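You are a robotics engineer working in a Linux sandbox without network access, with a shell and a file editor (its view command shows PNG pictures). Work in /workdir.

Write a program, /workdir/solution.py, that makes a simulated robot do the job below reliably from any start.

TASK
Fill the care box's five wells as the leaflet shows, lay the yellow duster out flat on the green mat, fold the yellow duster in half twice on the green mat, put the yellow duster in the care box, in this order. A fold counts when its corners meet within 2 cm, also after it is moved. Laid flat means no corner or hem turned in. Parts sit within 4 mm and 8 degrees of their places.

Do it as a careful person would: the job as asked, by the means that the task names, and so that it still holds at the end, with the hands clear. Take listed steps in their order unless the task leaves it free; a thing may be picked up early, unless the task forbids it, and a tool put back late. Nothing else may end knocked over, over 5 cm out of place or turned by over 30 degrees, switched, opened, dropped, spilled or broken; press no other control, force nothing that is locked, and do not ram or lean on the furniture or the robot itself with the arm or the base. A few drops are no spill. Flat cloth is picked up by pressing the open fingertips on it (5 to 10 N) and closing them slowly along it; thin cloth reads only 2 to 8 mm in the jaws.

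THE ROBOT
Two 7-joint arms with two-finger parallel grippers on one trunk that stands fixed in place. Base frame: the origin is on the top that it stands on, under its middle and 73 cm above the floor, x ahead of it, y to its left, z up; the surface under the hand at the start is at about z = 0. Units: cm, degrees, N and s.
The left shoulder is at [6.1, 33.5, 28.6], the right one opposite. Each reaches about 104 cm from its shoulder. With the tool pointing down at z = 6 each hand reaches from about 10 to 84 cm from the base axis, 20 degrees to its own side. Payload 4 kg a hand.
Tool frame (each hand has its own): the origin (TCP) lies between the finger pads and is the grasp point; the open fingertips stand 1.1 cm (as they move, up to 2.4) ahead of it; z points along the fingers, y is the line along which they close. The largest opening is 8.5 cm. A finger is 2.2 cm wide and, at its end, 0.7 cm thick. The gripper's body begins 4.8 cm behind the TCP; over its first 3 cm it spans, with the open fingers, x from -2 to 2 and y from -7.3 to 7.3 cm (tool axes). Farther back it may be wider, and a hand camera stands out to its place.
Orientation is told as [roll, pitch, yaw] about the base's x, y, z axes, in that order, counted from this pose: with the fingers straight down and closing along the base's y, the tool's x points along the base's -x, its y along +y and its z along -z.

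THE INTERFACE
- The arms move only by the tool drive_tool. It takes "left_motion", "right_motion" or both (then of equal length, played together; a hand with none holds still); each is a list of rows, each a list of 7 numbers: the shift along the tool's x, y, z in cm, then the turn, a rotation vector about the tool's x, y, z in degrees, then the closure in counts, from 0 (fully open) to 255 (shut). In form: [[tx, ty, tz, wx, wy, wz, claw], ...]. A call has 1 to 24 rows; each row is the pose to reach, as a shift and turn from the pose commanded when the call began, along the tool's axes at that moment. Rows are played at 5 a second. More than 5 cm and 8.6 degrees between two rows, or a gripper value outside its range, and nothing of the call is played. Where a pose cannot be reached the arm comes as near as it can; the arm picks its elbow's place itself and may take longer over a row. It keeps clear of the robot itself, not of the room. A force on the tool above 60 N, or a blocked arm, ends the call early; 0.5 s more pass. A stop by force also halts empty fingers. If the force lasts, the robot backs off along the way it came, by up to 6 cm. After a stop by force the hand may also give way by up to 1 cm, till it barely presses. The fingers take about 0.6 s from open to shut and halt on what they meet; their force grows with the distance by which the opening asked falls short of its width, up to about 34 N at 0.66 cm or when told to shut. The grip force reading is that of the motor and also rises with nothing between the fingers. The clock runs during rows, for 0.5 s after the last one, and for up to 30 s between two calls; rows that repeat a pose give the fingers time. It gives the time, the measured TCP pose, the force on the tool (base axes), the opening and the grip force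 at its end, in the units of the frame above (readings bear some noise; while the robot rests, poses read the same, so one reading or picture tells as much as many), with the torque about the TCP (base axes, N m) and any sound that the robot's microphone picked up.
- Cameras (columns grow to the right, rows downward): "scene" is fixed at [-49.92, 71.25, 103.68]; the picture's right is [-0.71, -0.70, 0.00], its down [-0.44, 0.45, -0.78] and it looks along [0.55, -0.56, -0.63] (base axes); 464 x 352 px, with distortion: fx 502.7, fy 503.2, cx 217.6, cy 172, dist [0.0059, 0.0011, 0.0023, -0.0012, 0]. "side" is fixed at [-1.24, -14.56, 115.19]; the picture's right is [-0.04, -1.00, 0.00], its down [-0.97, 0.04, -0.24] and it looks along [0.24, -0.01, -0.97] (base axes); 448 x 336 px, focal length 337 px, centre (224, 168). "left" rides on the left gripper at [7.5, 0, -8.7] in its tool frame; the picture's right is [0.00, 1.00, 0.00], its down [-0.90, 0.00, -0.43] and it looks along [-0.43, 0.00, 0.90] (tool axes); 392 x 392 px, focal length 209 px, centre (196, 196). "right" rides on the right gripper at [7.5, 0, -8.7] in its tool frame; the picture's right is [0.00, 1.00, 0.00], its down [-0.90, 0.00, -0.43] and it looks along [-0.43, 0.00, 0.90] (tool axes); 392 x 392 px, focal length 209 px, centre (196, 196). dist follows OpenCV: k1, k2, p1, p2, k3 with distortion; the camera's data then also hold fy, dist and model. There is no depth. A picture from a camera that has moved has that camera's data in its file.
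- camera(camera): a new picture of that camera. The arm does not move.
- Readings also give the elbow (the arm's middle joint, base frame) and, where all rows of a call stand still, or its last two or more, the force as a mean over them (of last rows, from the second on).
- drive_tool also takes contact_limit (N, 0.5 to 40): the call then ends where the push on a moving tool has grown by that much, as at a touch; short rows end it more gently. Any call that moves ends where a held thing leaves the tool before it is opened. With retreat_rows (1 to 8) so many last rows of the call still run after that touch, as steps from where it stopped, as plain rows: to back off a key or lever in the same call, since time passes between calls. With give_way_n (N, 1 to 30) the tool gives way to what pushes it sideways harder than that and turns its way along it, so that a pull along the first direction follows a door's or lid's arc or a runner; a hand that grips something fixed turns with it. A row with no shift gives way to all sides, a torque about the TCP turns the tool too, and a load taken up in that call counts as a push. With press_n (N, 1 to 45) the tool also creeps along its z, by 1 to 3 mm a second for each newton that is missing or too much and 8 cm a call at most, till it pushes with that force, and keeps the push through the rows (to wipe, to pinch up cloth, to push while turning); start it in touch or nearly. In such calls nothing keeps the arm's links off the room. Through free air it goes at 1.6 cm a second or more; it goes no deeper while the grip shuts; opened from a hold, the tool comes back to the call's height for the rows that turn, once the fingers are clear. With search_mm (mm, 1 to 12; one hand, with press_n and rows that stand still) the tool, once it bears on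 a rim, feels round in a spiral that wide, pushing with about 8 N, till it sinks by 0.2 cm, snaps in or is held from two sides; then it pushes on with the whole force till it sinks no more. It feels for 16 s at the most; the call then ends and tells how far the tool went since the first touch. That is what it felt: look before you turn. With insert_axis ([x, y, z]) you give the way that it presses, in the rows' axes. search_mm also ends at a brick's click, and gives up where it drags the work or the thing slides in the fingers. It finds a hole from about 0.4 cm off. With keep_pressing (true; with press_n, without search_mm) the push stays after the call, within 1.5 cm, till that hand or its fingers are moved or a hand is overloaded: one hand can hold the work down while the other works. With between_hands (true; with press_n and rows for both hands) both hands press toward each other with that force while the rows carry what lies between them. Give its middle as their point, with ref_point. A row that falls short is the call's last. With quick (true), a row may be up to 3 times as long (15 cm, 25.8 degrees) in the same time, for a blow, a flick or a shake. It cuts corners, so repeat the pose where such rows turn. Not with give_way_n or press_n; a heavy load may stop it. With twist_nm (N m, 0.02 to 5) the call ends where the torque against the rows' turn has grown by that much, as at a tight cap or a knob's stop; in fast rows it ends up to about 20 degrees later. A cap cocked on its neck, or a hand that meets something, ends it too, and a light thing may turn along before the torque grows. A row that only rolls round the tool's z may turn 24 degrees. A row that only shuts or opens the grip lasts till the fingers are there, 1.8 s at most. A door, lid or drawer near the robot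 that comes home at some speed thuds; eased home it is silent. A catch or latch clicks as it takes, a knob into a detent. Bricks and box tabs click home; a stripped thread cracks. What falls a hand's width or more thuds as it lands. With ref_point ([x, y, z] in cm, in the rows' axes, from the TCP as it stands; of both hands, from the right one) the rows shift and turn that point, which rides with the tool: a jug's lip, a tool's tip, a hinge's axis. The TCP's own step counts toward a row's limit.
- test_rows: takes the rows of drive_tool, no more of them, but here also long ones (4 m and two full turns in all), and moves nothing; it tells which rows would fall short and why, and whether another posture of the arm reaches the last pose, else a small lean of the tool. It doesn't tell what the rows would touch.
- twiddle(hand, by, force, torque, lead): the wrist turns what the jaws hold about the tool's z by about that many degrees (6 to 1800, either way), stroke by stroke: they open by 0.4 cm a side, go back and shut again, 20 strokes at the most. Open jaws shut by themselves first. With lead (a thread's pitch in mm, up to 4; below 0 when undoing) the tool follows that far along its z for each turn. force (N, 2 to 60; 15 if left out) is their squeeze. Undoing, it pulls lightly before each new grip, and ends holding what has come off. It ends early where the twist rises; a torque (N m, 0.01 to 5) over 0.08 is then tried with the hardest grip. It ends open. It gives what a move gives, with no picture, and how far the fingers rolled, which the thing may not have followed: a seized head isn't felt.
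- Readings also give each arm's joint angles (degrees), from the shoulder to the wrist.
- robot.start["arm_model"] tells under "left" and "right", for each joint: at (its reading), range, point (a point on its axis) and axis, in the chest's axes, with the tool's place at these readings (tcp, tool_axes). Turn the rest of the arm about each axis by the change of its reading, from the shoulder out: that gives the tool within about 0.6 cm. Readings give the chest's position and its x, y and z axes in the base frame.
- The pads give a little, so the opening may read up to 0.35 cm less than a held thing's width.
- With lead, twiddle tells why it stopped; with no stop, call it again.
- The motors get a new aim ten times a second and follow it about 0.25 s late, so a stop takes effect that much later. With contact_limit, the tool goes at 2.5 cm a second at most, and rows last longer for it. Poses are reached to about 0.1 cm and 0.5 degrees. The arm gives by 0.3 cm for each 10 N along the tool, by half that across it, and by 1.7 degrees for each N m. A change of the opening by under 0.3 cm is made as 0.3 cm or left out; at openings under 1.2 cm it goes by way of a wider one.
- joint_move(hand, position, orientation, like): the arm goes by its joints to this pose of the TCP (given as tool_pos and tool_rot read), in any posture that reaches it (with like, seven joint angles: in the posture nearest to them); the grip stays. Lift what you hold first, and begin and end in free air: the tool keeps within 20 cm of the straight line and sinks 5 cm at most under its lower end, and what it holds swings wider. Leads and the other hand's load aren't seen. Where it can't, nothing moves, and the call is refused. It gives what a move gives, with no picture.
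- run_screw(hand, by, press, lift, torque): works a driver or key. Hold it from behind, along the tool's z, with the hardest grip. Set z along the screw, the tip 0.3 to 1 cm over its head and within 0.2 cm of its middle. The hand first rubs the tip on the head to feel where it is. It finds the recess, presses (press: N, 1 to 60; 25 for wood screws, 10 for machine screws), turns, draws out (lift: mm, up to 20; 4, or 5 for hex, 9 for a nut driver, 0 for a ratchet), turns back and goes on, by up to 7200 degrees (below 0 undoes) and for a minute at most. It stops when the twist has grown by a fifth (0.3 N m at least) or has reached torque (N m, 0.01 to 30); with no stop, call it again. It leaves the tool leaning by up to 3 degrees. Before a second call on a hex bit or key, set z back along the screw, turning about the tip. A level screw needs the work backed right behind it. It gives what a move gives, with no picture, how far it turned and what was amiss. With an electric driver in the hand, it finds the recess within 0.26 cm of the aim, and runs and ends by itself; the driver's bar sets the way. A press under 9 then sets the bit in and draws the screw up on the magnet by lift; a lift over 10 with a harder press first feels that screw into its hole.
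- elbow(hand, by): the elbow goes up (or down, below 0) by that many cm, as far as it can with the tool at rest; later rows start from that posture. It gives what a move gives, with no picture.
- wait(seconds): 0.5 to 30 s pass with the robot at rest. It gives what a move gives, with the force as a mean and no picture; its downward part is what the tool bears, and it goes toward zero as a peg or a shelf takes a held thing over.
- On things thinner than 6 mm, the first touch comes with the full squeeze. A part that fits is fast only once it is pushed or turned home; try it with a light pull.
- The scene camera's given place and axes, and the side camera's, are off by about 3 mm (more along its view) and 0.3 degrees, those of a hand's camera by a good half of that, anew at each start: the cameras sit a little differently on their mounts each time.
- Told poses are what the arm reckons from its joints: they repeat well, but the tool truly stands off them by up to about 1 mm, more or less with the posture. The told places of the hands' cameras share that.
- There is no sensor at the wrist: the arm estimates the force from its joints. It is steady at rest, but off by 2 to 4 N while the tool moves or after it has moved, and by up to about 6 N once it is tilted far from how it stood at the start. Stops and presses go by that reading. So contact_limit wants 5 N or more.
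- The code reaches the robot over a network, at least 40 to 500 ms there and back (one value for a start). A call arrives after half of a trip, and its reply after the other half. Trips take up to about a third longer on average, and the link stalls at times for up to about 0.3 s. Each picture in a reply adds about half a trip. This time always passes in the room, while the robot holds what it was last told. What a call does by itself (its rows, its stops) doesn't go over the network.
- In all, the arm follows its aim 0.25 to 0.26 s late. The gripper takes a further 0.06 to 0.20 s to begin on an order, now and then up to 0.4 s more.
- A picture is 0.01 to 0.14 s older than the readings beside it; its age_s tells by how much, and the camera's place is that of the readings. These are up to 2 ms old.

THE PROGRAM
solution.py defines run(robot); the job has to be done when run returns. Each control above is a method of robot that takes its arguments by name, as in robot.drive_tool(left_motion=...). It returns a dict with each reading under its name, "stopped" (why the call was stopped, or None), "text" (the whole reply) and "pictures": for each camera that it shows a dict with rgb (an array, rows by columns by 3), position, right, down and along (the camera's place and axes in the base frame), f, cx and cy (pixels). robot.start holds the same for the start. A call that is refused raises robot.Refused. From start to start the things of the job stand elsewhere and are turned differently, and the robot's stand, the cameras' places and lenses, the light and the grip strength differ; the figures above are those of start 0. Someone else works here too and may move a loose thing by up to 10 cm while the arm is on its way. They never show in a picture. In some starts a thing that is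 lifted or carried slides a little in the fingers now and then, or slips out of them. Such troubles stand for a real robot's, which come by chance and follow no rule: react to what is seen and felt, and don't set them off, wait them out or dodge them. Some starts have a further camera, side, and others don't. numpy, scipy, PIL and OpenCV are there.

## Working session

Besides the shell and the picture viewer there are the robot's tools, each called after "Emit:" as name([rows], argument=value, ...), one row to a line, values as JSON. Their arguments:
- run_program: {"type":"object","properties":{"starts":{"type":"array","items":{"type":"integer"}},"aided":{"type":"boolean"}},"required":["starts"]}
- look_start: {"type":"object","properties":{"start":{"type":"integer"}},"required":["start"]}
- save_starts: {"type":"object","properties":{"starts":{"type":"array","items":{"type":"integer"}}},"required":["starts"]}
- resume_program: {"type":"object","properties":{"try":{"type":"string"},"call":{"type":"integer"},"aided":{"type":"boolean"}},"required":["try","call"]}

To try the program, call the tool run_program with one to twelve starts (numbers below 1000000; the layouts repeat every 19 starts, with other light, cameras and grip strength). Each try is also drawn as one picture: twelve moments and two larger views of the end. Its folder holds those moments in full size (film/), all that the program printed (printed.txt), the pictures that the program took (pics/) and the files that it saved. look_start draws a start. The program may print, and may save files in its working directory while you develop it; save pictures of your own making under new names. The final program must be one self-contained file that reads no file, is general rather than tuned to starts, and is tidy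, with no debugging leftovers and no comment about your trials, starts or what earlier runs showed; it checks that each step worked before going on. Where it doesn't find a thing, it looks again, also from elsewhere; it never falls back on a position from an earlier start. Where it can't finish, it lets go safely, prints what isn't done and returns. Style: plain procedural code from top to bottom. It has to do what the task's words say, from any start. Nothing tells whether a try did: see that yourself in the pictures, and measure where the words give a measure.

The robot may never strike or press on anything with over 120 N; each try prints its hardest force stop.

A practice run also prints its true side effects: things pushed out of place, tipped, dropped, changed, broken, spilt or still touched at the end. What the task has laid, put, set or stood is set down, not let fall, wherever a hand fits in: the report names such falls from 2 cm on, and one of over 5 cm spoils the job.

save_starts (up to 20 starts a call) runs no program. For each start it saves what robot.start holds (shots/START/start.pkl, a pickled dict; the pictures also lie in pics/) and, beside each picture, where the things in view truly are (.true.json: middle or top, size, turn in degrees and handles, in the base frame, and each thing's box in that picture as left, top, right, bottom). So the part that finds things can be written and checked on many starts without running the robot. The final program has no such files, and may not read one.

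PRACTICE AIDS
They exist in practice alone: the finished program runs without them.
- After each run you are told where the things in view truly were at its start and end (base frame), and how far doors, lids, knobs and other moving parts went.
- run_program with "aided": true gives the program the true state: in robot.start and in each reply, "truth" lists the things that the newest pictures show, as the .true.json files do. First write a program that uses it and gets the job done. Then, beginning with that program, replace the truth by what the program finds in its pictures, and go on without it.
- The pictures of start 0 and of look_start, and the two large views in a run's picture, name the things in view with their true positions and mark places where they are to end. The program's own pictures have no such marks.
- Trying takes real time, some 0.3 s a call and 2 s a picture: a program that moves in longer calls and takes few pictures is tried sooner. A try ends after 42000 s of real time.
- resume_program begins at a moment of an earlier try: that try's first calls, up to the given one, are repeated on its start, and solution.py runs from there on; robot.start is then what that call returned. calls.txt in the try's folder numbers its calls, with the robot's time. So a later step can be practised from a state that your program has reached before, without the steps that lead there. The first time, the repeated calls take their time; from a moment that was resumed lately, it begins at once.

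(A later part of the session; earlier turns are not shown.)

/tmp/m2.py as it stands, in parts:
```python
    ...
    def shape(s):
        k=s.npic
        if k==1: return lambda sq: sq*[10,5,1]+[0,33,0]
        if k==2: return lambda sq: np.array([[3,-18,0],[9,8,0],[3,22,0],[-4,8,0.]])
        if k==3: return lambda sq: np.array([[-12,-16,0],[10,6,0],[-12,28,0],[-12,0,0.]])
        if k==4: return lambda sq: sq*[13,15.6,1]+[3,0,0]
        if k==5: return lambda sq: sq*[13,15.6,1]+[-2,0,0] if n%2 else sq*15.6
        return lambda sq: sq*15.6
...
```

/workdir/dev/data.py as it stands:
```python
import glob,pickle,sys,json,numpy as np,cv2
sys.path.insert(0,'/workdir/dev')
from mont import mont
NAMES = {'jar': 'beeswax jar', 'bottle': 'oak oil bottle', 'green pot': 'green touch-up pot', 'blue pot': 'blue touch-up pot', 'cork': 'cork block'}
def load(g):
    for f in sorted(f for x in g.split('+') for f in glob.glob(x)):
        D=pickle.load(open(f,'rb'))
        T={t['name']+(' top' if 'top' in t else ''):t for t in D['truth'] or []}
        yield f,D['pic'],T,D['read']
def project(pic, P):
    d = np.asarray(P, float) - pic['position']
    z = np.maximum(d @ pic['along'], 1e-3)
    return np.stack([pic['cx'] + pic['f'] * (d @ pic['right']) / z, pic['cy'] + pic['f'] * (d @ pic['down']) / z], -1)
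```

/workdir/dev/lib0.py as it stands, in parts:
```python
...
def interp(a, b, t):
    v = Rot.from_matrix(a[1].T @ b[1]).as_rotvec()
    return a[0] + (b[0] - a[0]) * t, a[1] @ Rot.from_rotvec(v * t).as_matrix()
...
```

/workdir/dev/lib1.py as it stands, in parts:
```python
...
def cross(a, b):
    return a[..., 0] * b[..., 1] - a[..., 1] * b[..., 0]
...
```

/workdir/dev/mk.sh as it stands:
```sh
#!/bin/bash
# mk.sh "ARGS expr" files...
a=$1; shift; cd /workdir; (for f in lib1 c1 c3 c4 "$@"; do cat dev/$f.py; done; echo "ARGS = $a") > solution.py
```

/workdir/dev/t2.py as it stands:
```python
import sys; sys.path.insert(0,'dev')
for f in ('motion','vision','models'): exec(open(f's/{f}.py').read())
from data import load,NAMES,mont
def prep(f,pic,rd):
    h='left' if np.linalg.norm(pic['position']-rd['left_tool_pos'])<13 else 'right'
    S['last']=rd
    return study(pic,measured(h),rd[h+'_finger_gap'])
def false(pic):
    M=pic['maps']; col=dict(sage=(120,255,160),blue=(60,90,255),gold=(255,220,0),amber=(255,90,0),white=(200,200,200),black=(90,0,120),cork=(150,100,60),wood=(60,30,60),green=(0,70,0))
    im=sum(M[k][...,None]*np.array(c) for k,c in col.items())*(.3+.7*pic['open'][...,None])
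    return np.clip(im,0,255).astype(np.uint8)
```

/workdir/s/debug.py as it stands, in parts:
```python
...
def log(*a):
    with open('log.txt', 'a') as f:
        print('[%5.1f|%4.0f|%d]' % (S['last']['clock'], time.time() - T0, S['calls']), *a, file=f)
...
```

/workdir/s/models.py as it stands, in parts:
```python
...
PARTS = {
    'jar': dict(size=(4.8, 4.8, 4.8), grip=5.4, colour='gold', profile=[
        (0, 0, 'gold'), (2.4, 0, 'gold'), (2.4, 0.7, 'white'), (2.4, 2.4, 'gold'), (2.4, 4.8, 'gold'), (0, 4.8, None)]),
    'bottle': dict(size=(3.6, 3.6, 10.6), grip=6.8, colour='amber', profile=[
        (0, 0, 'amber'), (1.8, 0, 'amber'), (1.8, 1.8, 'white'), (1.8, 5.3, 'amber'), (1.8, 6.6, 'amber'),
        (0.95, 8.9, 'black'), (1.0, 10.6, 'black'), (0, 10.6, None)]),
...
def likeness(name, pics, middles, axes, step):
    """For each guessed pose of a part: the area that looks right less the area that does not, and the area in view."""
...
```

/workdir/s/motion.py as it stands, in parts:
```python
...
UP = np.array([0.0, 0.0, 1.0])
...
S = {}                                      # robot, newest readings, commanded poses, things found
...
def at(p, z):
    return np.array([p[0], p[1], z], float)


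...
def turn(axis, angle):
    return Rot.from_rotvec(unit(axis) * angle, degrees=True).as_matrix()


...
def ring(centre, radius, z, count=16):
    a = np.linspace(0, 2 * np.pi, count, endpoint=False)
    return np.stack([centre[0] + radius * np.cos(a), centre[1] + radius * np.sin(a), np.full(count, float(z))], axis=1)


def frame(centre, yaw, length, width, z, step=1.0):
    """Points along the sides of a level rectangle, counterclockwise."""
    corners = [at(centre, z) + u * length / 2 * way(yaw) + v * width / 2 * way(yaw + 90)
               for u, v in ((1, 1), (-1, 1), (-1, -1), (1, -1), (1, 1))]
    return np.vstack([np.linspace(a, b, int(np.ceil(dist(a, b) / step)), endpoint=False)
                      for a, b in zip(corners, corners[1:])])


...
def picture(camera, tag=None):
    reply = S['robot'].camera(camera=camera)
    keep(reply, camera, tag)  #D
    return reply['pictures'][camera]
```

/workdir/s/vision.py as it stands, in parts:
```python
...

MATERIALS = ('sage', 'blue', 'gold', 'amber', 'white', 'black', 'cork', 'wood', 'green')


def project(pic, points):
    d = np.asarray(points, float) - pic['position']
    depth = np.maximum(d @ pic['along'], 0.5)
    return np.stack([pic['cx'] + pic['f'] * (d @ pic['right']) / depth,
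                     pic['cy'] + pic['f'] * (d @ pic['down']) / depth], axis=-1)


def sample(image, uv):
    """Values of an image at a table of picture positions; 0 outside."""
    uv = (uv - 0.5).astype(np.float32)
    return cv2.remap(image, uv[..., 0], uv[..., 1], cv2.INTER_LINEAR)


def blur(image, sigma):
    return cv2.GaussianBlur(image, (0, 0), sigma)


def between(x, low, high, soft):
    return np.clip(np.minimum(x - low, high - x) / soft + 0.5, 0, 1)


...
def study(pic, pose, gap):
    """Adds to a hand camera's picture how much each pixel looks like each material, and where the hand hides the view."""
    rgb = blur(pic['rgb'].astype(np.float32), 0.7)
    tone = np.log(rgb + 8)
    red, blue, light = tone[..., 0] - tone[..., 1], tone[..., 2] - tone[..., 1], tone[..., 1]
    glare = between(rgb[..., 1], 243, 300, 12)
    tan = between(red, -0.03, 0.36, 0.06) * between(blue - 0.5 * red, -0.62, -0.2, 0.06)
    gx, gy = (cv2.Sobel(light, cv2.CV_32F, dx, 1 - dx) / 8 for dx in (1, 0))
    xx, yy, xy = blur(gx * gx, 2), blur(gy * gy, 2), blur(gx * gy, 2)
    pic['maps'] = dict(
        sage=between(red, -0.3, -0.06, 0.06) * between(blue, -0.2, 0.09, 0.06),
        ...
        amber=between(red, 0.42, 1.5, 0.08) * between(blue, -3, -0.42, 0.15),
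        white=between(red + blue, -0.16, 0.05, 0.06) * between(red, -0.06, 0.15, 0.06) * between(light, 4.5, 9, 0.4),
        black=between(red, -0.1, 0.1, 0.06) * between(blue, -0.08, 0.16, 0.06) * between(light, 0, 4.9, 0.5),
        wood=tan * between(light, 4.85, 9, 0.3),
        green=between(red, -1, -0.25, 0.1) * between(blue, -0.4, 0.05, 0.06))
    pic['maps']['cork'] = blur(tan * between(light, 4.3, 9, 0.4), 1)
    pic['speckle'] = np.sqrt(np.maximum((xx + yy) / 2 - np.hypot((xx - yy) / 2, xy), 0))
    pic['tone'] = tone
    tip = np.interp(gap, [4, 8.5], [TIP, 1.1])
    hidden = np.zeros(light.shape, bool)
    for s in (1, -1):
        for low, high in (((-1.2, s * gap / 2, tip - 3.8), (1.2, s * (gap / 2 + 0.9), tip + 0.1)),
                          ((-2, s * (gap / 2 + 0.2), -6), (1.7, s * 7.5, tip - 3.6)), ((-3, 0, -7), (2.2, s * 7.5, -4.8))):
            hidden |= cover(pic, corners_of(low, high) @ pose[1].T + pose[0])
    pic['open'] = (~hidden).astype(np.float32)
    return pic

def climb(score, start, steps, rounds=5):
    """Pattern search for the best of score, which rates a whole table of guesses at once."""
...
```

View /workdir/v/a.png

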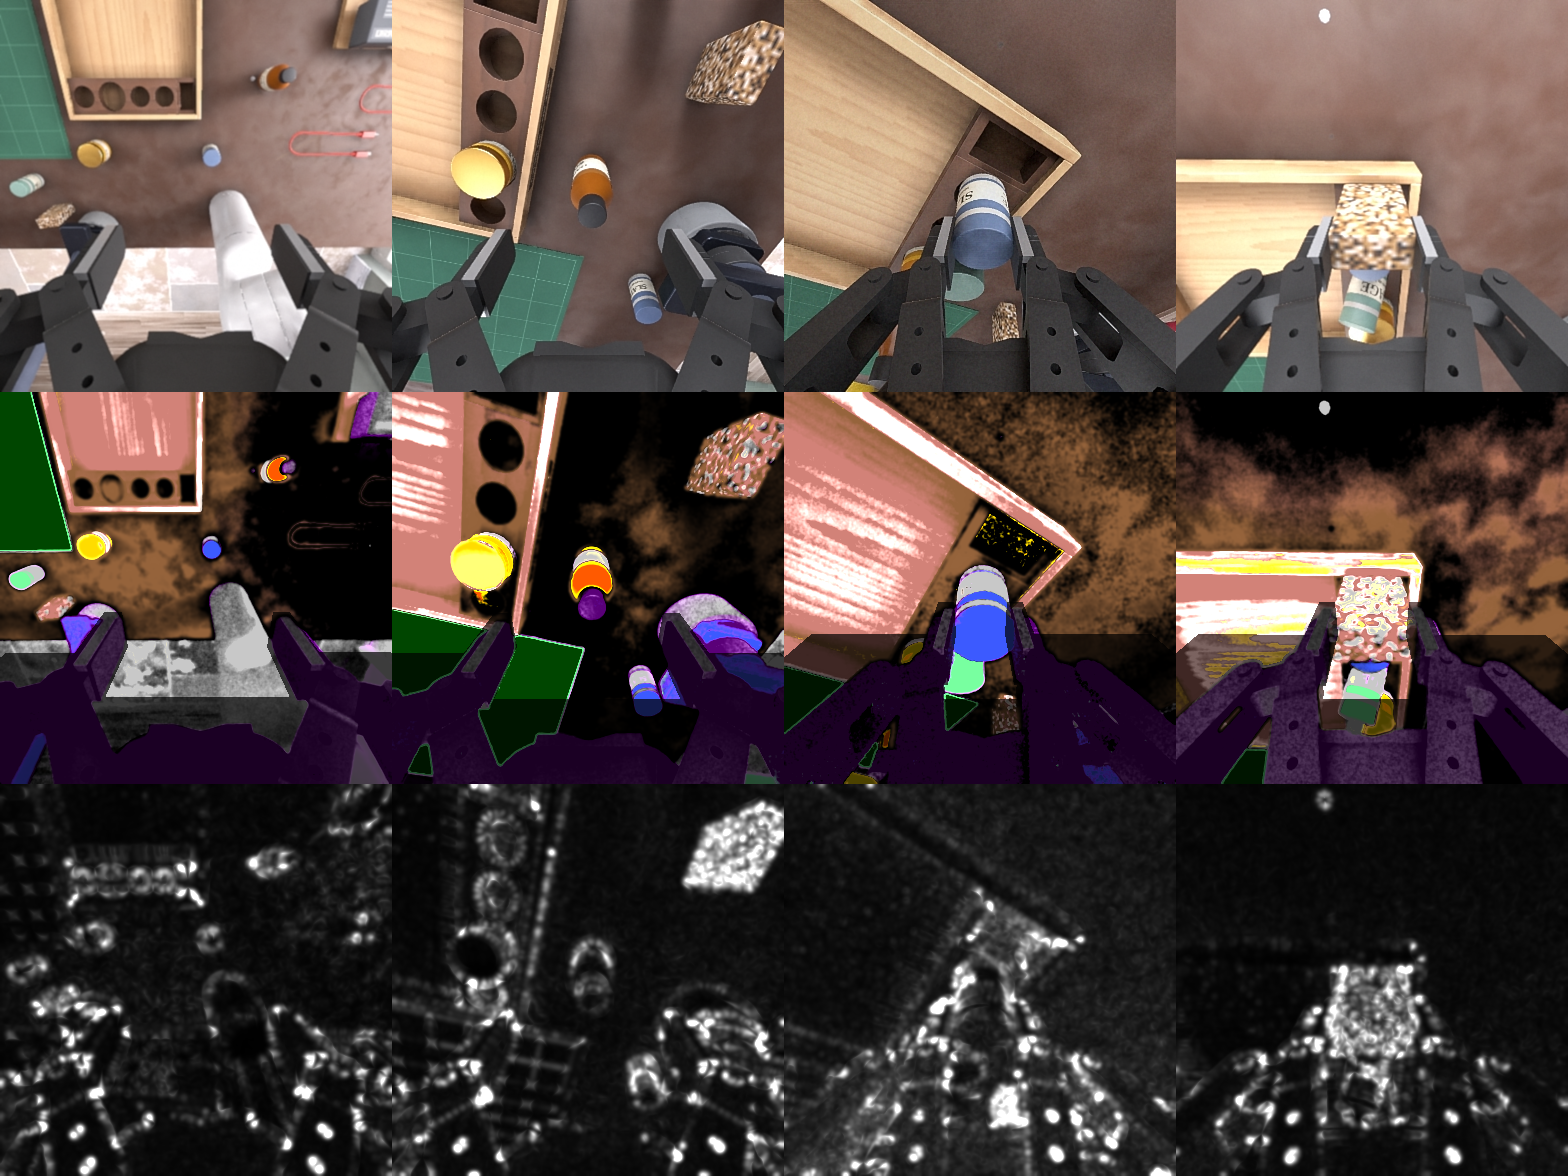

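```bash
cd /workdir; cat > dev/stats2.py <<'E'
exec(open('dev/t2.py').read())
from collections import defaultdict
A=defaultdict(list); rng=np.random.default_rng(0)
def disc(c,r,z,n=40):
    a=rng.uniform(0,7,n); q=r*np.sqrt(rng.uniform(0,1,n)); return np.stack([c[0]+q*np.cos(a),c[1]+q*np.sin(a),c[2]+z+0*a],1)
W=[]
for f,pic,T,rd in load('runs/020_start*/p*.pkl'):
    if pic['rgb'].shape[0]!=392 or 'held' in f: continue
    prep(f,pic,rd); t=np.log(blur(pic['rgb'].astype(np.float32),1.2)+8); a=t[...,0]-t[...,1]; b=t[...,2]-t[...,1]
    wa,wb,wl=np.median(a[360:,140:250]),np.median(b[360:,140:250]),np.median(t[360:,140:250,1]); W.append((wa,wb,wl))
    L=np.clip(70*np.log(pic['rgb'][...,1]+8.)-140,0,255).astype(np.uint8)
    rough=cv2.medianBlur(cv2.absdiff(L,cv2.medianBlur(L,7)),5).astype(np.float32); rough=blur(rough,1)
    F=np.dstack([a+b,a+b-wa-wb,a-b,a-b-wa+wb,t[...,1],rough])
    def add(k,P):
        uv=project(pic,P); ok=(uv>3).all(1)&(uv[:,0]<388)&(uv[:,1]<222)
        if ok.sum()>20: A[k+(' near' if np.linalg.norm(P[0]-pic['position'])<32 else ' far')].append(np.median(F[uv[ok,1].astype(int),uv[ok,0].astype(int)],0))
    t=T.get('cork block')
    if t and t['tilt']<2 and t['foot_top_z'][0]<.1: add('cork',disc(np.array(t['centre']),.9,3.5)); add('corkside',disc(np.array(t['centre']),.5,0))
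    if 'care box' in T:
        c=np.array([*T['care box']['centre'][:2],0]); add('wood',disc(c+[3,0,0],8,.8)); add('insert',disc(c+[-7.7,-3.5,0],.35,3))
        add('table',disc(c+[-3,-22,0],4,0)); add('table',disc(c+[-22,0,0],7,0))
print(np.percentile(W,[2,10,50,90,98],axis=0).round(2).T)
for k in sorted(A): print('%-14s%3d'%(k,len(A[k])),*['%s %s'%(n,np.percentile(np.array(A[k])[:,i],[3,50,97]).round(2)) for i,n in enumerate(('pink','pinkW','warm','warmW','L','rough'))])
E
python3 dev/stats2.py
```

```text
[[-0.04 -0.    0.04  0.1   0.13]
 [-0.1  -0.07 -0.    0.04  0.09]
 [ 3.44  3.63  4.02  4.44  4.58]]
cork far       29 pink [-0.02  0.    0.03] pinkW [-0.07 -0.04 -0.01] warm [0.23 0.31 0.36] warmW [0.24 0.29 0.33] L [5.07 5.21 5.35] rough [ 6.46 11.41 17.05]
cork near      22 pink [-0.05  0.    0.02] pinkW [-0.07 -0.04  0.01] warm [0.21 0.32 0.41] warmW [0.07 0.32 0.38] L [5.01 5.19 5.38] rough [ 4.74  7.44 14.15]
corkside far   34 pink [-0.02  0.    0.04] pinkW [-0.06 -0.04 -0.  ] warm [0.23 0.35 0.43] warmW [0.21 0.32 0.4 ] L [4.82 5.05 5.24] rough [ 4.83 10.83 17.62]
corkside near  36 pink [-0.05  0.    0.04] pinkW [-0.08 -0.04  0.01] warm [0.23 0.38 0.47] warmW [0.09 0.35 0.48] L [4.29 4.88 5.37] rough [ 3.61  9.78 15.82]
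insert far     29 pink [0.1  0.12 0.16] pinkW [0.06 0.09 0.12] warm [0.24 0.4  0.49] warmW [0.22 0.38 0.44] L [4.62 4.82 5.16] rough [0.33 1.02 1.66]
insert near    71 pink [0.1  0.14 0.17] pinkW [0.08 0.1  0.13] warm [0.27 0.4  0.49] warmW [0.2  0.36 0.45] L [4.44 4.72 4.89] rough [0.   0.77 1.59]
table far      90 pink [0.08 0.13 0.17] pinkW [0.04 0.09 0.12] warm [0.09 0.27 0.37] warmW [0.05 0.23 0.31] L [4.39 4.66 5.14] rough [0.02 0.97 2.16]
table near     72 pink [0.1  0.15 0.17] pinkW [0.07 0.11 0.15] warm [0.14 0.3  0.37] warmW [0.04 0.27 0.34] L [4.35 4.51 4.92] rough [0.07 1.   1.56]
wood far       38 pink [-0.12 -0.06 -0.01] pinkW [-0.14 -0.09 -0.07] warm [0.25 0.38 0.45] warmW [0.22 0.35 0.41] L [5.22 5.38 5.48] rough [0.64 1.   1.29]
wood near      48 pink [-0.15 -0.05 -0.01] pinkW [-0.17 -0.1  -0.03] warm [0.28 0.39 0.44] warmW [0.15 0.35 0.42] L [5.2  5.33 5.5 ] rough [0.19 0.78 1.  ]
```

```bash
cd /workdir; python3 - <<'E'
s=open('s/vision.py').read()
a=s.index("    rgb = blur(pic['rgb']"); b=s.index("    tip = np.interp(gap, [4, 8.5]")
s=s[:a]+'''    rgb = pic['rgb'].astype(np.float32)
    pic['tone'] = tone = np.log(blur(rgb, 0.7) + 8)
    red, blue, light = tone[..., 0] - tone[..., 1], tone[..., 2] - tone[..., 1], tone[..., 1]
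    shade = np.clip(70 * np.log(rgb[..., 1] + 8) - 140, 0, 255).astype(np.uint8)
    speckle = blur(cv2.medianBlur(cv2.absdiff(shade, cv2.medianBlur(shade, 7)), 5).astype(np.float32), 1)
    tan = between(blur(red + blue, 1), -0.3, 0.075, 0.06) * between(blur(red - blue, 1), 0.12, 0.8, 0.1)
    gold = between(red, -0.08, 0.47, 0.08) * between(blue, -3, -0.38, 0.12)
    pic['maps'] = dict(
        sage=between(red, -0.3, -0.06, 0.06) * between(blue, -0.2, 0.09, 0.06),
        blue=between(blue, 0.11, 0.6, 0.08) * between(red, -0.4, 0.04, 0.06),
        gold=np.maximum(gold, 0.62 * between(rgb[..., :2].min(axis=2), 238, 300, 16)),
        amber=between(red, 0.42, 1.5, 0.08) * between(blue, -3, -0.42, 0.15),
        white=between(red + blue, -0.16, 0.05, 0.06) * between(red - blue, -0.08, 0.28, 0.08) * between(light, 4.5, 9, 0.4),
        black=between(red, -0.1, 0.1, 0.06) * between(blue, -0.08, 0.16, 0.06) * between(light, 0, 4.9, 0.5),
        cork=tan * between(speckle, 2.6, 99, 1.6) * between(blur(light, 1.5), 4.1, 9, 0.3),
        wood=tan * between(light, 4.7, 9, 0.3),
        green=between(red, -1, -0.25, 0.1) * between(blue, -0.4, 0.05, 0.06))
'''+s[b:]
s=s.replace("MATERIALS = ('sage', 'blue', 'gold', 'amber', 'white', 'black', 'cork', 'wood', 'green')\n\n\n","")
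open('s/vision.py','w').write(s)
E
cat > s/places.py <<'E'
# ---------------------------------------------------------------- finding the mat and the box

MAT_SIDE, MAT_TOP = 42.0, 0.2
BOX_LENGTH, BOX_WIDTH, BOX_RIM, BOX_WALL = 28.0, 25.0, 3.6, 0.8
WELL_TOP, WELL_ROW = 3.0, -10.15            # height of the wells' mouths; their row, from the box's middle
WELLS = ((9.15, 1.88), (3.92, 2.48), (-1.28, 1.78), (-5.82, 1.78))     # place along the row, radius
SLOT = (-10.0, 4.66, 2.56)                  # place along the row, length, width
ORIGIN = np.zeros(3)


def placed(points, poses):
    """Points of a level thing for each pose (x, y, yaw[, rise])."""
    c, s = np.cos(np.radians(poses[:, 2:3])), np.sin(np.radians(poses[:, 2:3]))
    x, y, z = points.T
    return np.stack([poses[:, :1] + c * x - s * y, poses[:, 1:2] + s * x + c * y, z + poses[:, 3:].sum(1, keepdims=True)], -1)


def grid(xs, ys, z):
    return np.array([[x, y, z] for x in xs for y in ys], float)


def search_table(pics, material, inside, outside):
    """The pose (x, y, yaw) at which the points inside show the material and those outside do not, and how well."""
    points = np.vstack([inside, outside])
    signs = np.concatenate([np.full(len(inside), 1 / len(inside)), np.full(len(outside), -1 / len(outside))]) / 2
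    votes = [blur((2 * pic['maps'][material] - 1) * pic['open'], 1.5) for pic in pics]

    def score(poses):
        world = placed(points, poses)
        return np.clip(sum(sample(v, project(pic, world)) for pic, v in zip(pics, votes)), -1, 1) @ signs

    poses = np.array([[x, y, a] for x in range(16, 66, 3) for y in range(-60, 62, 3) for a in range(-36, 37, 12)], float)
    return max((climb(score, pose, [1.5, 1.5, 4], 4) for pose in poses[np.argsort(-score(poses))[:4]]), key=lambda r: r[1])


def fit_edges(pic, loops, pose, step, hidden=None):
    """Shifts a level thing (x, y, yaw, rise) till its loops lie on edges of the picture. Returns it and the contrast."""
    middles = np.vstack([(loop + np.roll(loop, -1, 0)) / 2 for loop, weight in loops])
    across = np.vstack([np.cross(np.roll(loop, -1, 0) - loop, UP) for loop, weight in loops])
    across /= np.linalg.norm(across, axis=1, keepdims=True)
    weights = np.concatenate([np.full(len(loop), weight) for loop, weight in loops])
    free = pic['open'] if hidden is None else pic['open'] * ~hidden
    free = cv2.erode(free, np.ones((7, 7)), borderValue=0)
    pose = np.array(pose, float)
    weights = weights * sample(free, project(pic, placed(middles, pose[None])))[0]
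    pixel = np.linalg.norm(at(pose, 0) - pic['position']) / pic['f']
    for reach in (step, step / 2, 0):
        tone = blur(pic['tone'], max(0.6 * reach / pixel, 0.3))
        gap = max(reach, pixel) * across

        def score(poses):
            a, b = (sample(tone, project(pic, placed(middles + s * gap, poses))) for s in (1, -1))
            return np.sqrt(np.linalg.norm(a - b, axis=2) + 0.03) @ weights / max(weights.sum(), 1)

        size = max(reach / 2, 0.06)
        pose, contrast = climb(score, pose, [size, size, 3 * size, size * (reach == 0)], 3)
    return pose, contrast


def find_mat(pics):
    inside = np.vstack([frame(ORIGIN, 0, side, side, MAT_TOP, 4) for side in (MAT_SIDE - 3, MAT_SIDE / 2)])
    pose, fit = search_table(pics, 'green', inside, frame(ORIGIN, 0, MAT_SIDE + 3, MAT_SIDE + 3, MAT_TOP, 4))
    return (at(pose, 0), pose[2]) if fit > 0.55 else None


def box_loops(filled=()):
    loops = [(frame(ORIGIN, 0, BOX_LENGTH - d, BOX_WIDTH - d, BOX_RIM, 0.5), 0.5) for d in (0, 2 * BOX_WALL)]
    mouths = [ring([WELL_ROW, along], radius, WELL_TOP, 32) for along, radius in WELLS]
    mouths.append(frame([WELL_ROW, SLOT[0]], 0, *SLOT[1:], WELL_TOP, 0.4))
    return loops + [(mouth, 1.0) for k, mouth in enumerate(mouths) if k not in filled]


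def find_box(pics):
    inside = np.vstack([grid(range(-5, 13, 4), range(-10, 11, 4), 1.5),
                        frame(ORIGIN, 0, BOX_LENGTH - BOX_WALL, BOX_WIDTH - BOX_WALL, BOX_RIM, 4)])
    outside = np.vstack([grid((-11.5, -8.5), range(-10, 11, 2), WELL_TOP),
                         frame(ORIGIN, 0, BOX_LENGTH + 4, BOX_WIDTH + 4, 2, 3)])
    pose, fit = search_table(pics, 'wood', inside, outside)
    if fit < 0.4:
        return None
    pic = min(pics, key=lambda pic: np.linalg.norm(project(pic, at(pose, 3)) - [pic['cx'], 0.6 * pic['cy']]))
    pose = fit_edges(pic, box_loops(), [*pose, 0], 0.5)[0]
    return at(pose, 0), pose[2]


E
sed -i "s/('motion','vision','models')/('motion','vision','places','models')/" dev/t2.py
python3 - <<'E'
exec(open('dev/t2.py').read())
import time,glob
np.set_printoptions(precision=2,suppress=True,linewidth=200)
offs=[]
for d in sorted(glob.glob('runs/020_start*')):
    L=list(load(d+'/p0[12]*')); pics=[prep(f,p,rd) for f,p,T,rd in L]; T={**L[0][2],**L[1][2]}
    t0=time.time(); m=find_mat(pics); b=find_box(pics)
    s='%s mat %s %.1f box %s %.1f %.1fs'%(d[9:],(m[0]-T['green mat top']['top'])[:2],m[1],(b[0]-T['care box']['centre'])[:2],b[1],time.time()-t0)
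    for f,p,T,rd in load(d+'/p*wells*'):
        prep(f,p,rd); c=T['care box']['centre']
        pose,con=fit_edges(p,box_loops()[:2],[c[0]+.2,c[1]-.2,0,0],.4); s+=' | %s %.2f'%(pose-[c[0],c[1],0,0],con)
        o=[]
        for k,l in enumerate(box_loops()[2:]):
            mid=l[0].mean(0); rel=l[0]-at(mid,0); best=None
            for sc in np.arange(-.1,.11,.02):
                ll=rel.copy(); ll[:,:2]+=sc*(np.sign(rel[:,:2])*(np.abs(rel[:,:2])>[2.3,1.25]) if k==4 else rel[:,:2]/np.hypot(*rel[:,:2].T)[:,None])
                a=(ll+np.roll(ll,-1,0))/2; n=np.cross(np.roll(ll,-1,0)-ll,UP); n/=np.linalg.norm(n,axis=1)[:,None]
                sco=lambda P: np.sqrt(np.linalg.norm(sample(p['tone'],project(p,placed(a+.08*n,P)))-sample(p['tone'],project(p,placed(a-.08*n,P))),axis=2)+.03).mean(1)
                w=placed(at(mid,0)[None],pose[None])[0,0]; q,v=climb(sco,[w[0],w[1],pose[2],pose[3]],[.06,.06,0,0],3)
                if best is None or v>best[0]: best=(v,*(q-[w[0],w[1],0,0])[:2],sc)
            o.append(best[1:])
        offs.append(o)
    print(s)
print(np.median(offs,0)); print(np.std(offs,0))
E
```

```text
start0 mat [-0.25 -0.25] 0.5 box [-0.22  0.05] -0.0 0.3s | [-0.02 -0.07  0.23 -0.01] 1.01
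start1 mat [ 0.5  -0.38] 0.0 box [-0.03 -0.05] -0.1 0.2s | [ 0.07  0.22  0.14 -0.09] 1.04 | [ 0.12  0.23 -0.03  0.07] 1.05
start10 mat [ 0.12 -0.12] -1.0 box [-0.01 -0.1 ] -0.1 0.2s | [ 0.19 -0.   -0.01  0.24] 1.02 | [ 0.1  -0.3   0.12  0.  ] 0.99
start11 mat [1.19 0.19] 0.0 box [0.23 0.16] 0.1 0.2s | [-0.15  0.14  0.18  0.01] 1.05 | [0.01 0.01 0.15 0.  ] 1.02
start13 mat [1.   0.44] 0.5 box [0.09 0.31] -0.0 0.3s | [-0.09 -0.08  0.15  0.14] 0.97
start15 mat [-0.06  0.12] 1.0 box [-0.17  0.03] 0.0 0.3s | [ 0.13 -0.49  0.11  0.3 ] 1.07 | [ 0.18  0.11  0.42 -0.01] 0.95
start17 mat [-0.44 -0.12] -1.0 box [-0.22  0.14] 0.0 0.3s | [-0.18 -0.14  0.3  -0.03] 1.05 | [-0.03 -0.11  0.03 -0.06] 1.08
start18 mat [ 1.19 -0.12] 0.0 box [0.23 0.33] 0.0 0.2s | [ 0.    0.02 -0.11  0.03] 1.05
start3 mat [ 0.12 -0.44] 0.0 box [-0.03 -0.09] -0.1 0.3s | [0.05 0.06 0.42 0.09] 0.95 | [ 0.15 -0.13  0.08 -0.14] 1.01
start6 mat [0.12 0.  ] 1.0 box [0.23 0.37] -0.0 0.3s | [ 0.18 -0.43  0.12  0.14] 1.00 | [ 0.08 -0.11  0.04  0.07] 1.00
start7 mat [ 0.31 -0.19] 0.5 box [0.27 0.16] -0.0 0.1s | [ 0.01  0.06  0.12 -0.04] 0.92 | [ 0.11 -0.03  0.08 -0.03] 1.01
start9 mat [1. 0.] 1.0 box [-0.03 -0.01] -0.3 0.2s | [-0.03 -0.04  0.17  0.04] 1.08 | [ 0.05 -0.11 -0.2  -0.24] 1.02
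[[0.04 0.06 0.  ]
 [0.04 0.09 0.  ]
 [0.04 0.09 0.  ]
 [0.03 0.13 0.  ]
 [0.04 0.2  0.02]]
[[0.03 0.07 0.03]
 [0.03 0.07 0.02]
 [0.03 0.09 0.02]
 [0.03 0.11 0.02]
 [0.03 0.06 0.03]]
```

```bash
cd /workdir; python3 - <<'E'
s=open('s/places.py').read()
s=s.replace("3.0, -10.15 ","3.0, -10.11 ").replace("((9.15, 1.88), (3.92, 2.48), (-1.28, 1.78), (-5.82, 1.78))","((9.2, 1.9), (4.0, 2.5), (-1.2, 1.8), (-5.7, 1.8))").replace("(-10.0, 4.66, 2.56)","(-9.8, 4.7, 2.6)")
s=s.replace("""    return (at(pose, 0), pose[2]) if fit > 0.55 else None
""","""    return closer(pics, [(frame(ORIGIN, 0, MAT_SIDE, MAT_SIDE, MAT_TOP), 1)], pose, 0.8) if fit > 0.55 else None
""")
s=s.replace("""    if fit < 0.4:
        return None
    pic = min(pics, key=lambda pic: np.linalg.norm(project(pic, at(pose, 3)) - [pic['cx'], 0.6 * pic['cy']]))
    pose = fit_edges(pic, box_loops(), [*pose, 0], 0.5)[0]
    return at(pose, 0), pose[2]
""","""    return closer(pics, box_loops(), pose, 0.5) if fit > 0.4 else None
""")
s=s.replace("def find_mat(pics):",'''def closer(pics, loops, pose, step):
    """The middle and yaw of a thing found at about pose, from its edges in the picture that shows it best."""
    pic = min(pics, key=lambda pic: np.linalg.norm(project(pic, at(pose, 0)) - [pic['cx'], 0.6 * pic['cy']]))
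    pose = fit_edges(pic, loops, [*pose, 0], step)[0]
    return at(pose, 0), float(pose[2])


def find_mat(pics):''')
s=s.replace("def box_loops(",'''def floor_under(points):
    """Height of what lies under points: the table, the mat, the box's floor or its insert."""
    z = np.zeros(len(points))
    for (centre, yaw), low, high, top in ((S['mat'], (-21, -21), (21, 21), MAT_TOP), (S['box'], (-14, -12.5), (14, 12.5), BOX_WALL),
                                          (S['box'], (-14, -12.5), (-7, 12.5), WELL_TOP)):
        local = (points[:, :2] - centre[:2]) @ turn(UP, yaw)[:2, :2]
        z[((local > low) & (local < high)).all(axis=1)] = top
    return z


def box_loops(''')
open('s/places.py','w').write(s)
s=open('s/models.py').read()
s+='''def part_axes(poses):
    """Axes of a part for each pose (x, y, z, heading, tilt, spin); its top points along the heading as it tilts."""
    return Rot.from_euler('ZYZ', np.atleast_2d(poses)[:, 3:], degrees=True).as_matrix()


def resting(name, poses):
    """The poses with their heights set so that the part touches what is under it."""
    size, up = np.array(PARTS[name]['size']), np.abs(part_axes(poses)[:, 2])
    if PARTS[name]['profile']:
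        up = np.stack([np.hypot(up[:, 0], up[:, 1]), 0 * up[:, 0], up[:, 2]], axis=1)
    return np.column_stack([poses[:, :2], floor_under(poses) + up @ size / 2, poses[:, 3:]])


def rate(name, pics, poses, step=0.35):
    return likeness(name, pics, poses[:, :3], part_axes(poses), step)


def find_part(name, pics, near=None, radius=14):
    """A part's pose as it stands or lies, and the share of its looks that agree; None if it is not in the pictures."""
    places = grid(np.arange(-4, S['box'][0][0] + 15), np.arange(-64, 46), 0)
    if near is not None:
        places = places[np.hypot(*(places - near[:3])[:, :2].T) < radius]
    places[:, 2] = floor_under(places) + 3
    hint = sum(sample(blur(pic['maps'][PARTS[name]['colour']] * pic['open'], 3), project(pic, places[None]))[0] for pic in pics)
    places = places[np.argsort(-hint)[:min(150, int((hint > 0.08).sum()))]]
    if not len(places):
        return None
    if name == 'cork':
        kinds = [[(a, tilt, spin) for a in range(0, 180, 20)] for tilt, spin in ((0, 0), (90, 0), (90, 90))]
    else:
        kinds = [[(0, 0, 0)], [(a, 90, 0) for a in range(0, 360, 30)], [(0, 180, 0)]]
    found = []
    for kind in kinds:
        poses = resting(name, np.array([[*p, *angles] for p in places for angles in kind]))
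        pose = poses[np.argmax(rate(name, pics, poses, 0.8)[0])]
        pose, gain = climb(lambda guesses: rate(name, pics, resting(name, guesses))[0], pose,
                           [0.5, 0.5, 0, 8 * (len(kind) > 1), 0, 0], 4)
        found.append((gain * (1 if pose[4] == 0 else 0.88), resting(name, pose[None])))
    pose = max(found, key=lambda f: f[0])[1]
    gain, seen = rate(name, pics, pose)
    return (pose[0], gain[0] / seen[0]) if gain[0] > 2.5 else None


'''
open('s/models.py','w').write(s)
E
cat > dev/t3.py <<'E'
exec(open('dev/t2.py').read())
import time,glob
np.set_printoptions(precision=2,suppress=True,linewidth=200)
def err(name,r,T):
    t=T.get(NAMES[name])
    if r is None: return 'None' + ('!' if t else '')
    if t is None: return 'FALSE %s %.2f'%(r[0],r[1])
    e=r[0][:3]-t['centre']
    return '%s t%d/%d %.2f'%(e[:2],r[0][4],t['tilt'],r[1])+(' a%.0f'%((r[0][3]-t['yaw'])%180-90) if name=='cork' else '')
if __name__=='__main__':
  for d in sorted(glob.glob(sys.argv[1])):
    L=list(load(d+'/p0[12]*')); pics=[prep(f,p,rd) for f,p,T,rd in L]; T={**L[0][2],**L[1][2]}
    S['mat']=find_mat(pics); S['box']=find_box(pics)
    L=list(load(d+'/p*survey*')); pics=[prep(f,p,rd) for f,p,T,rd in L]; T={**T,**L[0][2],**L[1][2]}
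    t0=time.time()
    print(d[9:],(S['mat'][0]-T['green mat top']['top'])[:2],' | '.join(err(n,find_part(n,pics),T) for n in PARTS),'%.1fs'%(time.time()-t0))
    o=[]
    for f,p,T,rd in load(d+'/p*over*'):
        n=[k for k in PARTS if k[:3]==f[-7:-4]][0]
        if NAMES[n] in T: o.append(n[:3]+' '+err(n,find_part(n,[prep(f,p,rd)],np.array(T[NAMES[n]]['centre'])),T))
    print('      ',' | '.join(o))
E
python3 dev/t3.py 'runs/020_start*'
```

```text
start0 [-0.17 -0.  ] [0.1  0.15] t0/0 0.62 | [0.21 0.06] t0/0 0.32 | [0.15 0.01] t0/0 0.80 | [0.14 0.14] t0/0 0.53 | [0.09 0.01] t0/0 0.85 a4 1.5s
       
start1 [ 0.27 -0.23] [-0.16  0.39] t0/0 0.64 | [-0.16  0.21] t0/0 0.26 | [-0.05  0.36] t0/0 0.65 | [-0.07  0.25] t0/0 0.66 | [-0.16  0.3 ] t0/0 0.92 a-1 1.8s
       jar [-0.22  0.01] t0/0 0.84 | bot [-0.22 -0.29] t0/0 0.68 | gre [0.07 0.05] t0/0 0.82 | blu [-0.16  0.1 ] t90/90 0.61 | cor [ 0.27 -0.07] t0/0 0.96 a0
start10 [-0.16  0.02] [-0.09  0.04] t0/0 0.68 | None! | [-0.04 -0.07] t0/0 0.72 | [-0.2  -0.16] t0/0 0.57 | [ 0.05 -0.03] t0/0 0.88 a2 1.5s
       jar [ 0.23 -0.09] t0/0 0.84 | bot [0.18 0.1 ] t0/0 0.51 | gre [0.21 0.11] t0/0 0.82 | gre [ 0.03 -0.2 ] t0/0 0.86 | gre [-0.1   0.17] t0/0 0.86 | blu [0.17 0.09] t0/0 0.81 | cor [-1.51  1.35] t90/0 0.68 a1
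start11 [-0.18  0.15] [-0.19 -0.26] t0/0 0.67 | [-0.19 -0.08] t0/0 0.31 | [-0.06 -0.12] t0/0 0.65 | [-0.26 -0.19] t0/0 0.55 | [-0.17 -0.36] t0/0 0.79 a-3 1.6s
       jar [-0.19 -0.01] t0/0 0.90 | bot [-0.19  0.11] t0/0 0.56 | gre [-0.12 -0.06] t0/0 0.88 | blu [ 0.05 -0.12] t0/0 0.73 | cor [-2.17 -0.05] t90/0 0.65 a-1
start13 [0.03 0.1 ] [-0.15 -0.3 ] t0/0 0.67 | [-0.05 -0.12] t0/0 0.34 | [-0.05 -0.2 ] t0/0 0.70 | [ 0.02 -0.18] t0/0 0.40 | [-0.07 -0.36] t0/0 0.87 a0 1.7s
       jar [0.1  0.07] t0/0 0.86 | bot [-0.17  0.  ] t0/0 0.51 | gre [0.07 0.11] t0/0 0.86 | blu None!
start15 [0.07 0.05] [ 0.01 -0.01] t0/0 0.70 | None! | [ 0.1  -0.11] t0/0 0.69 | [0.1  0.01] t0/0 0.63 | [ 0.  -0.1] t0/0 0.83 a-4 1.5s
       jar [0.07 0.11] t0/0 0.82 | bot [ 0.11 -0.08] t0/0 0.49 | gre [0.16 0.07] t0/0 0.86 | blu [ 0.04 -0.05] t0/0 0.78 | cor [0.06 0.28] t0/0 0.96 a0
start17 [-0.27 -0.04] [-0.06 -0.26] t0/0 0.68 | [-0.06 -0.34] t0/0 0.38 | [ 0.09 -0.38] t0/0 0.47 | [ 0.   -0.35] t0/0 0.59 | [ 0.   -0.38] t0/0 0.87 a0 1.5s
       jar [-0.19 -0.01] t0/0 0.83 | bot [-0.12 -0.03] t0/0 0.55 | gre [0.09 0.  ] t0/0 0.82
start18 [-0.11  0.09] [-0.18  0.03] t0/0 0.60 | [-0.04  0.01] t0/0 0.22 | [-0.2   0.11] t0/0 0.73 | [-0.17 -0.05] t0/0 0.64 | [-0.18 -0.09] t0/0 0.53 a-4 1.4s
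       jar [-0.05  0.09] t0/0 0.74 | bot [-0.16  0.08] t0/0 0.50 | gre [ 0.05 -0.07] t0/0 0.87 | blu [-0.17  0.07] t0/0 0.75 | cor [-1.8  0.1] t90/0 0.44 a5
start3 [ 0.09 -0.24] [-31.05  87.62] t90/0 0.30 | None! | [ 0.07 -0.15] t0/0 0.72 | [ 0.11 -0.19] t0/0 0.63 | [ 0.04 -0.31] t0/0 0.90 a2 1.5s
       jar [ 0.07 -0.19] t0/0 0.80 | bot [0.09 0.05] t0/0 0.60 | gre [0.07 0.04] t0/0 0.88 | blu [0.05 0.12] t0/0 0.79 | cor [0.04 0.12] t0/0 0.90 a-1
start6 [-0.69  0.01] [ 0.09 -0.15] t0/0 0.61 | None! | [ 0.27 -0.18] t0/0 0.51 | [-43.49  39.2 ] t90/0 0.83 | [ 0.06 -0.25] t0/0 0.88 a5 1.3s
       jar [-0.1 -0.4] t0/0 0.85 | bot [ 0.01 -0.41] t0/0 0.51 | gre [-0.41  0.26] t0/0 1.00
start7 [ 0.02 -0.05] [0.12 0.01] t0/0 0.65 | [-0.01 -0.06] t0/0 0.20 | [ 0.02 -0.11] t0/0 0.72 | [-0.01 -0.05] t0/0 0.68 | [ 0.09 -0.16] t0/0 0.80 a2 1.5s
       jar [0.06 0.14] t0/0 0.86 | bot [0.05 0.06] t0/0 0.37 | gre [0.02 0.01] t0/0 0.85 | blu [-0.01  0.01] t0/0 0.82 | cor [-1.16  0.09] t90/0 0.89 a-1
start9 [-0.16  0.26] [ 0.19 -0.11] t0/0 0.67 | [ 0.14 -0.2 ] t0/0 0.34 | [ 0.18 -0.27] t0/0 0.67 | [ 0.1 -0.2] t0/0 0.54 | [ 0.19 -0.24] t0/0 0.93 a-2 1.6s
       jar [ 0.   -0.05] t0/0 0.88 | bot [ 0.2  -0.01] t0/0 0.60 | gre [ 0.11 -0.09] t0/0 0.86 | blu [ 0.1  -0.14] t0/0 0.79 | cor [ 0.   -0.11] t0/0 0.98 a2
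```

```bash
cd /workdir; ls; ls s dev; cat mk.sh; wc -l s/*.py dev/*.py
```

```text
dev
mk.sh
pics
runs
s
shots
solution.py
start0
v
dev:
c1.py
c2.py
c3.py
c4.py
c5.py
crop.py
data.py
e1.py
e10.py
e11.py
e12.py
e13.py
e2.py
e3.py
e4.py
e5.py
e6.py
e7.py
e8.py
e9.py
fv.py
kin.py
lib0.py
lib1.py
mk.sh
mock.py
mont.py
pm.py
stats.pkl
stats.py
stats2.py
t1.py
t2.py
t3.py

s:
debug.py
models.py
motion.py
parts.py
places.py
vision.py
x1.py
#!/bin/bash
cd /workdir; (cat s/motion.py s/debug.py; for f in "$@"; do cat s/$f.py; done) > solution.py
    23 s/debug.py
   110 s/models.py
   241 s/motion.py
   118 s/parts.py
    98 s/places.py
    82 s/vision.py
    88 s/x1.py
   153 dev/c1.py
    24 dev/c2.py
   161 dev/c3.py
    81 dev/c4.py
    37 dev/c5.py
     6 dev/crop.py
    13 dev/data.py
    16 dev/e1.py
    12 dev/e10.py
    14 dev/e11.py
    10 dev/e12.py
    22 dev/e13.py
    18 dev/e2.py
    23 dev/e3.py
    69 dev/e4.py
    21 dev/e5.py
    11 dev/e6.py
    18 dev/e7.py
    11 dev/e8.py
    12 dev/e9.py
    19 dev/fv.py
    19 dev/kin.py
   110 dev/lib0.py
   230 dev/lib1.py
    66 dev/mock.py
    12 dev/mont.py
    20 dev/pm.py
    45 dev/stats.py
    23 dev/stats2.py
    12 dev/t1.py
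    11 dev/t2.py
    21 dev/t3.py
  2080 total
```

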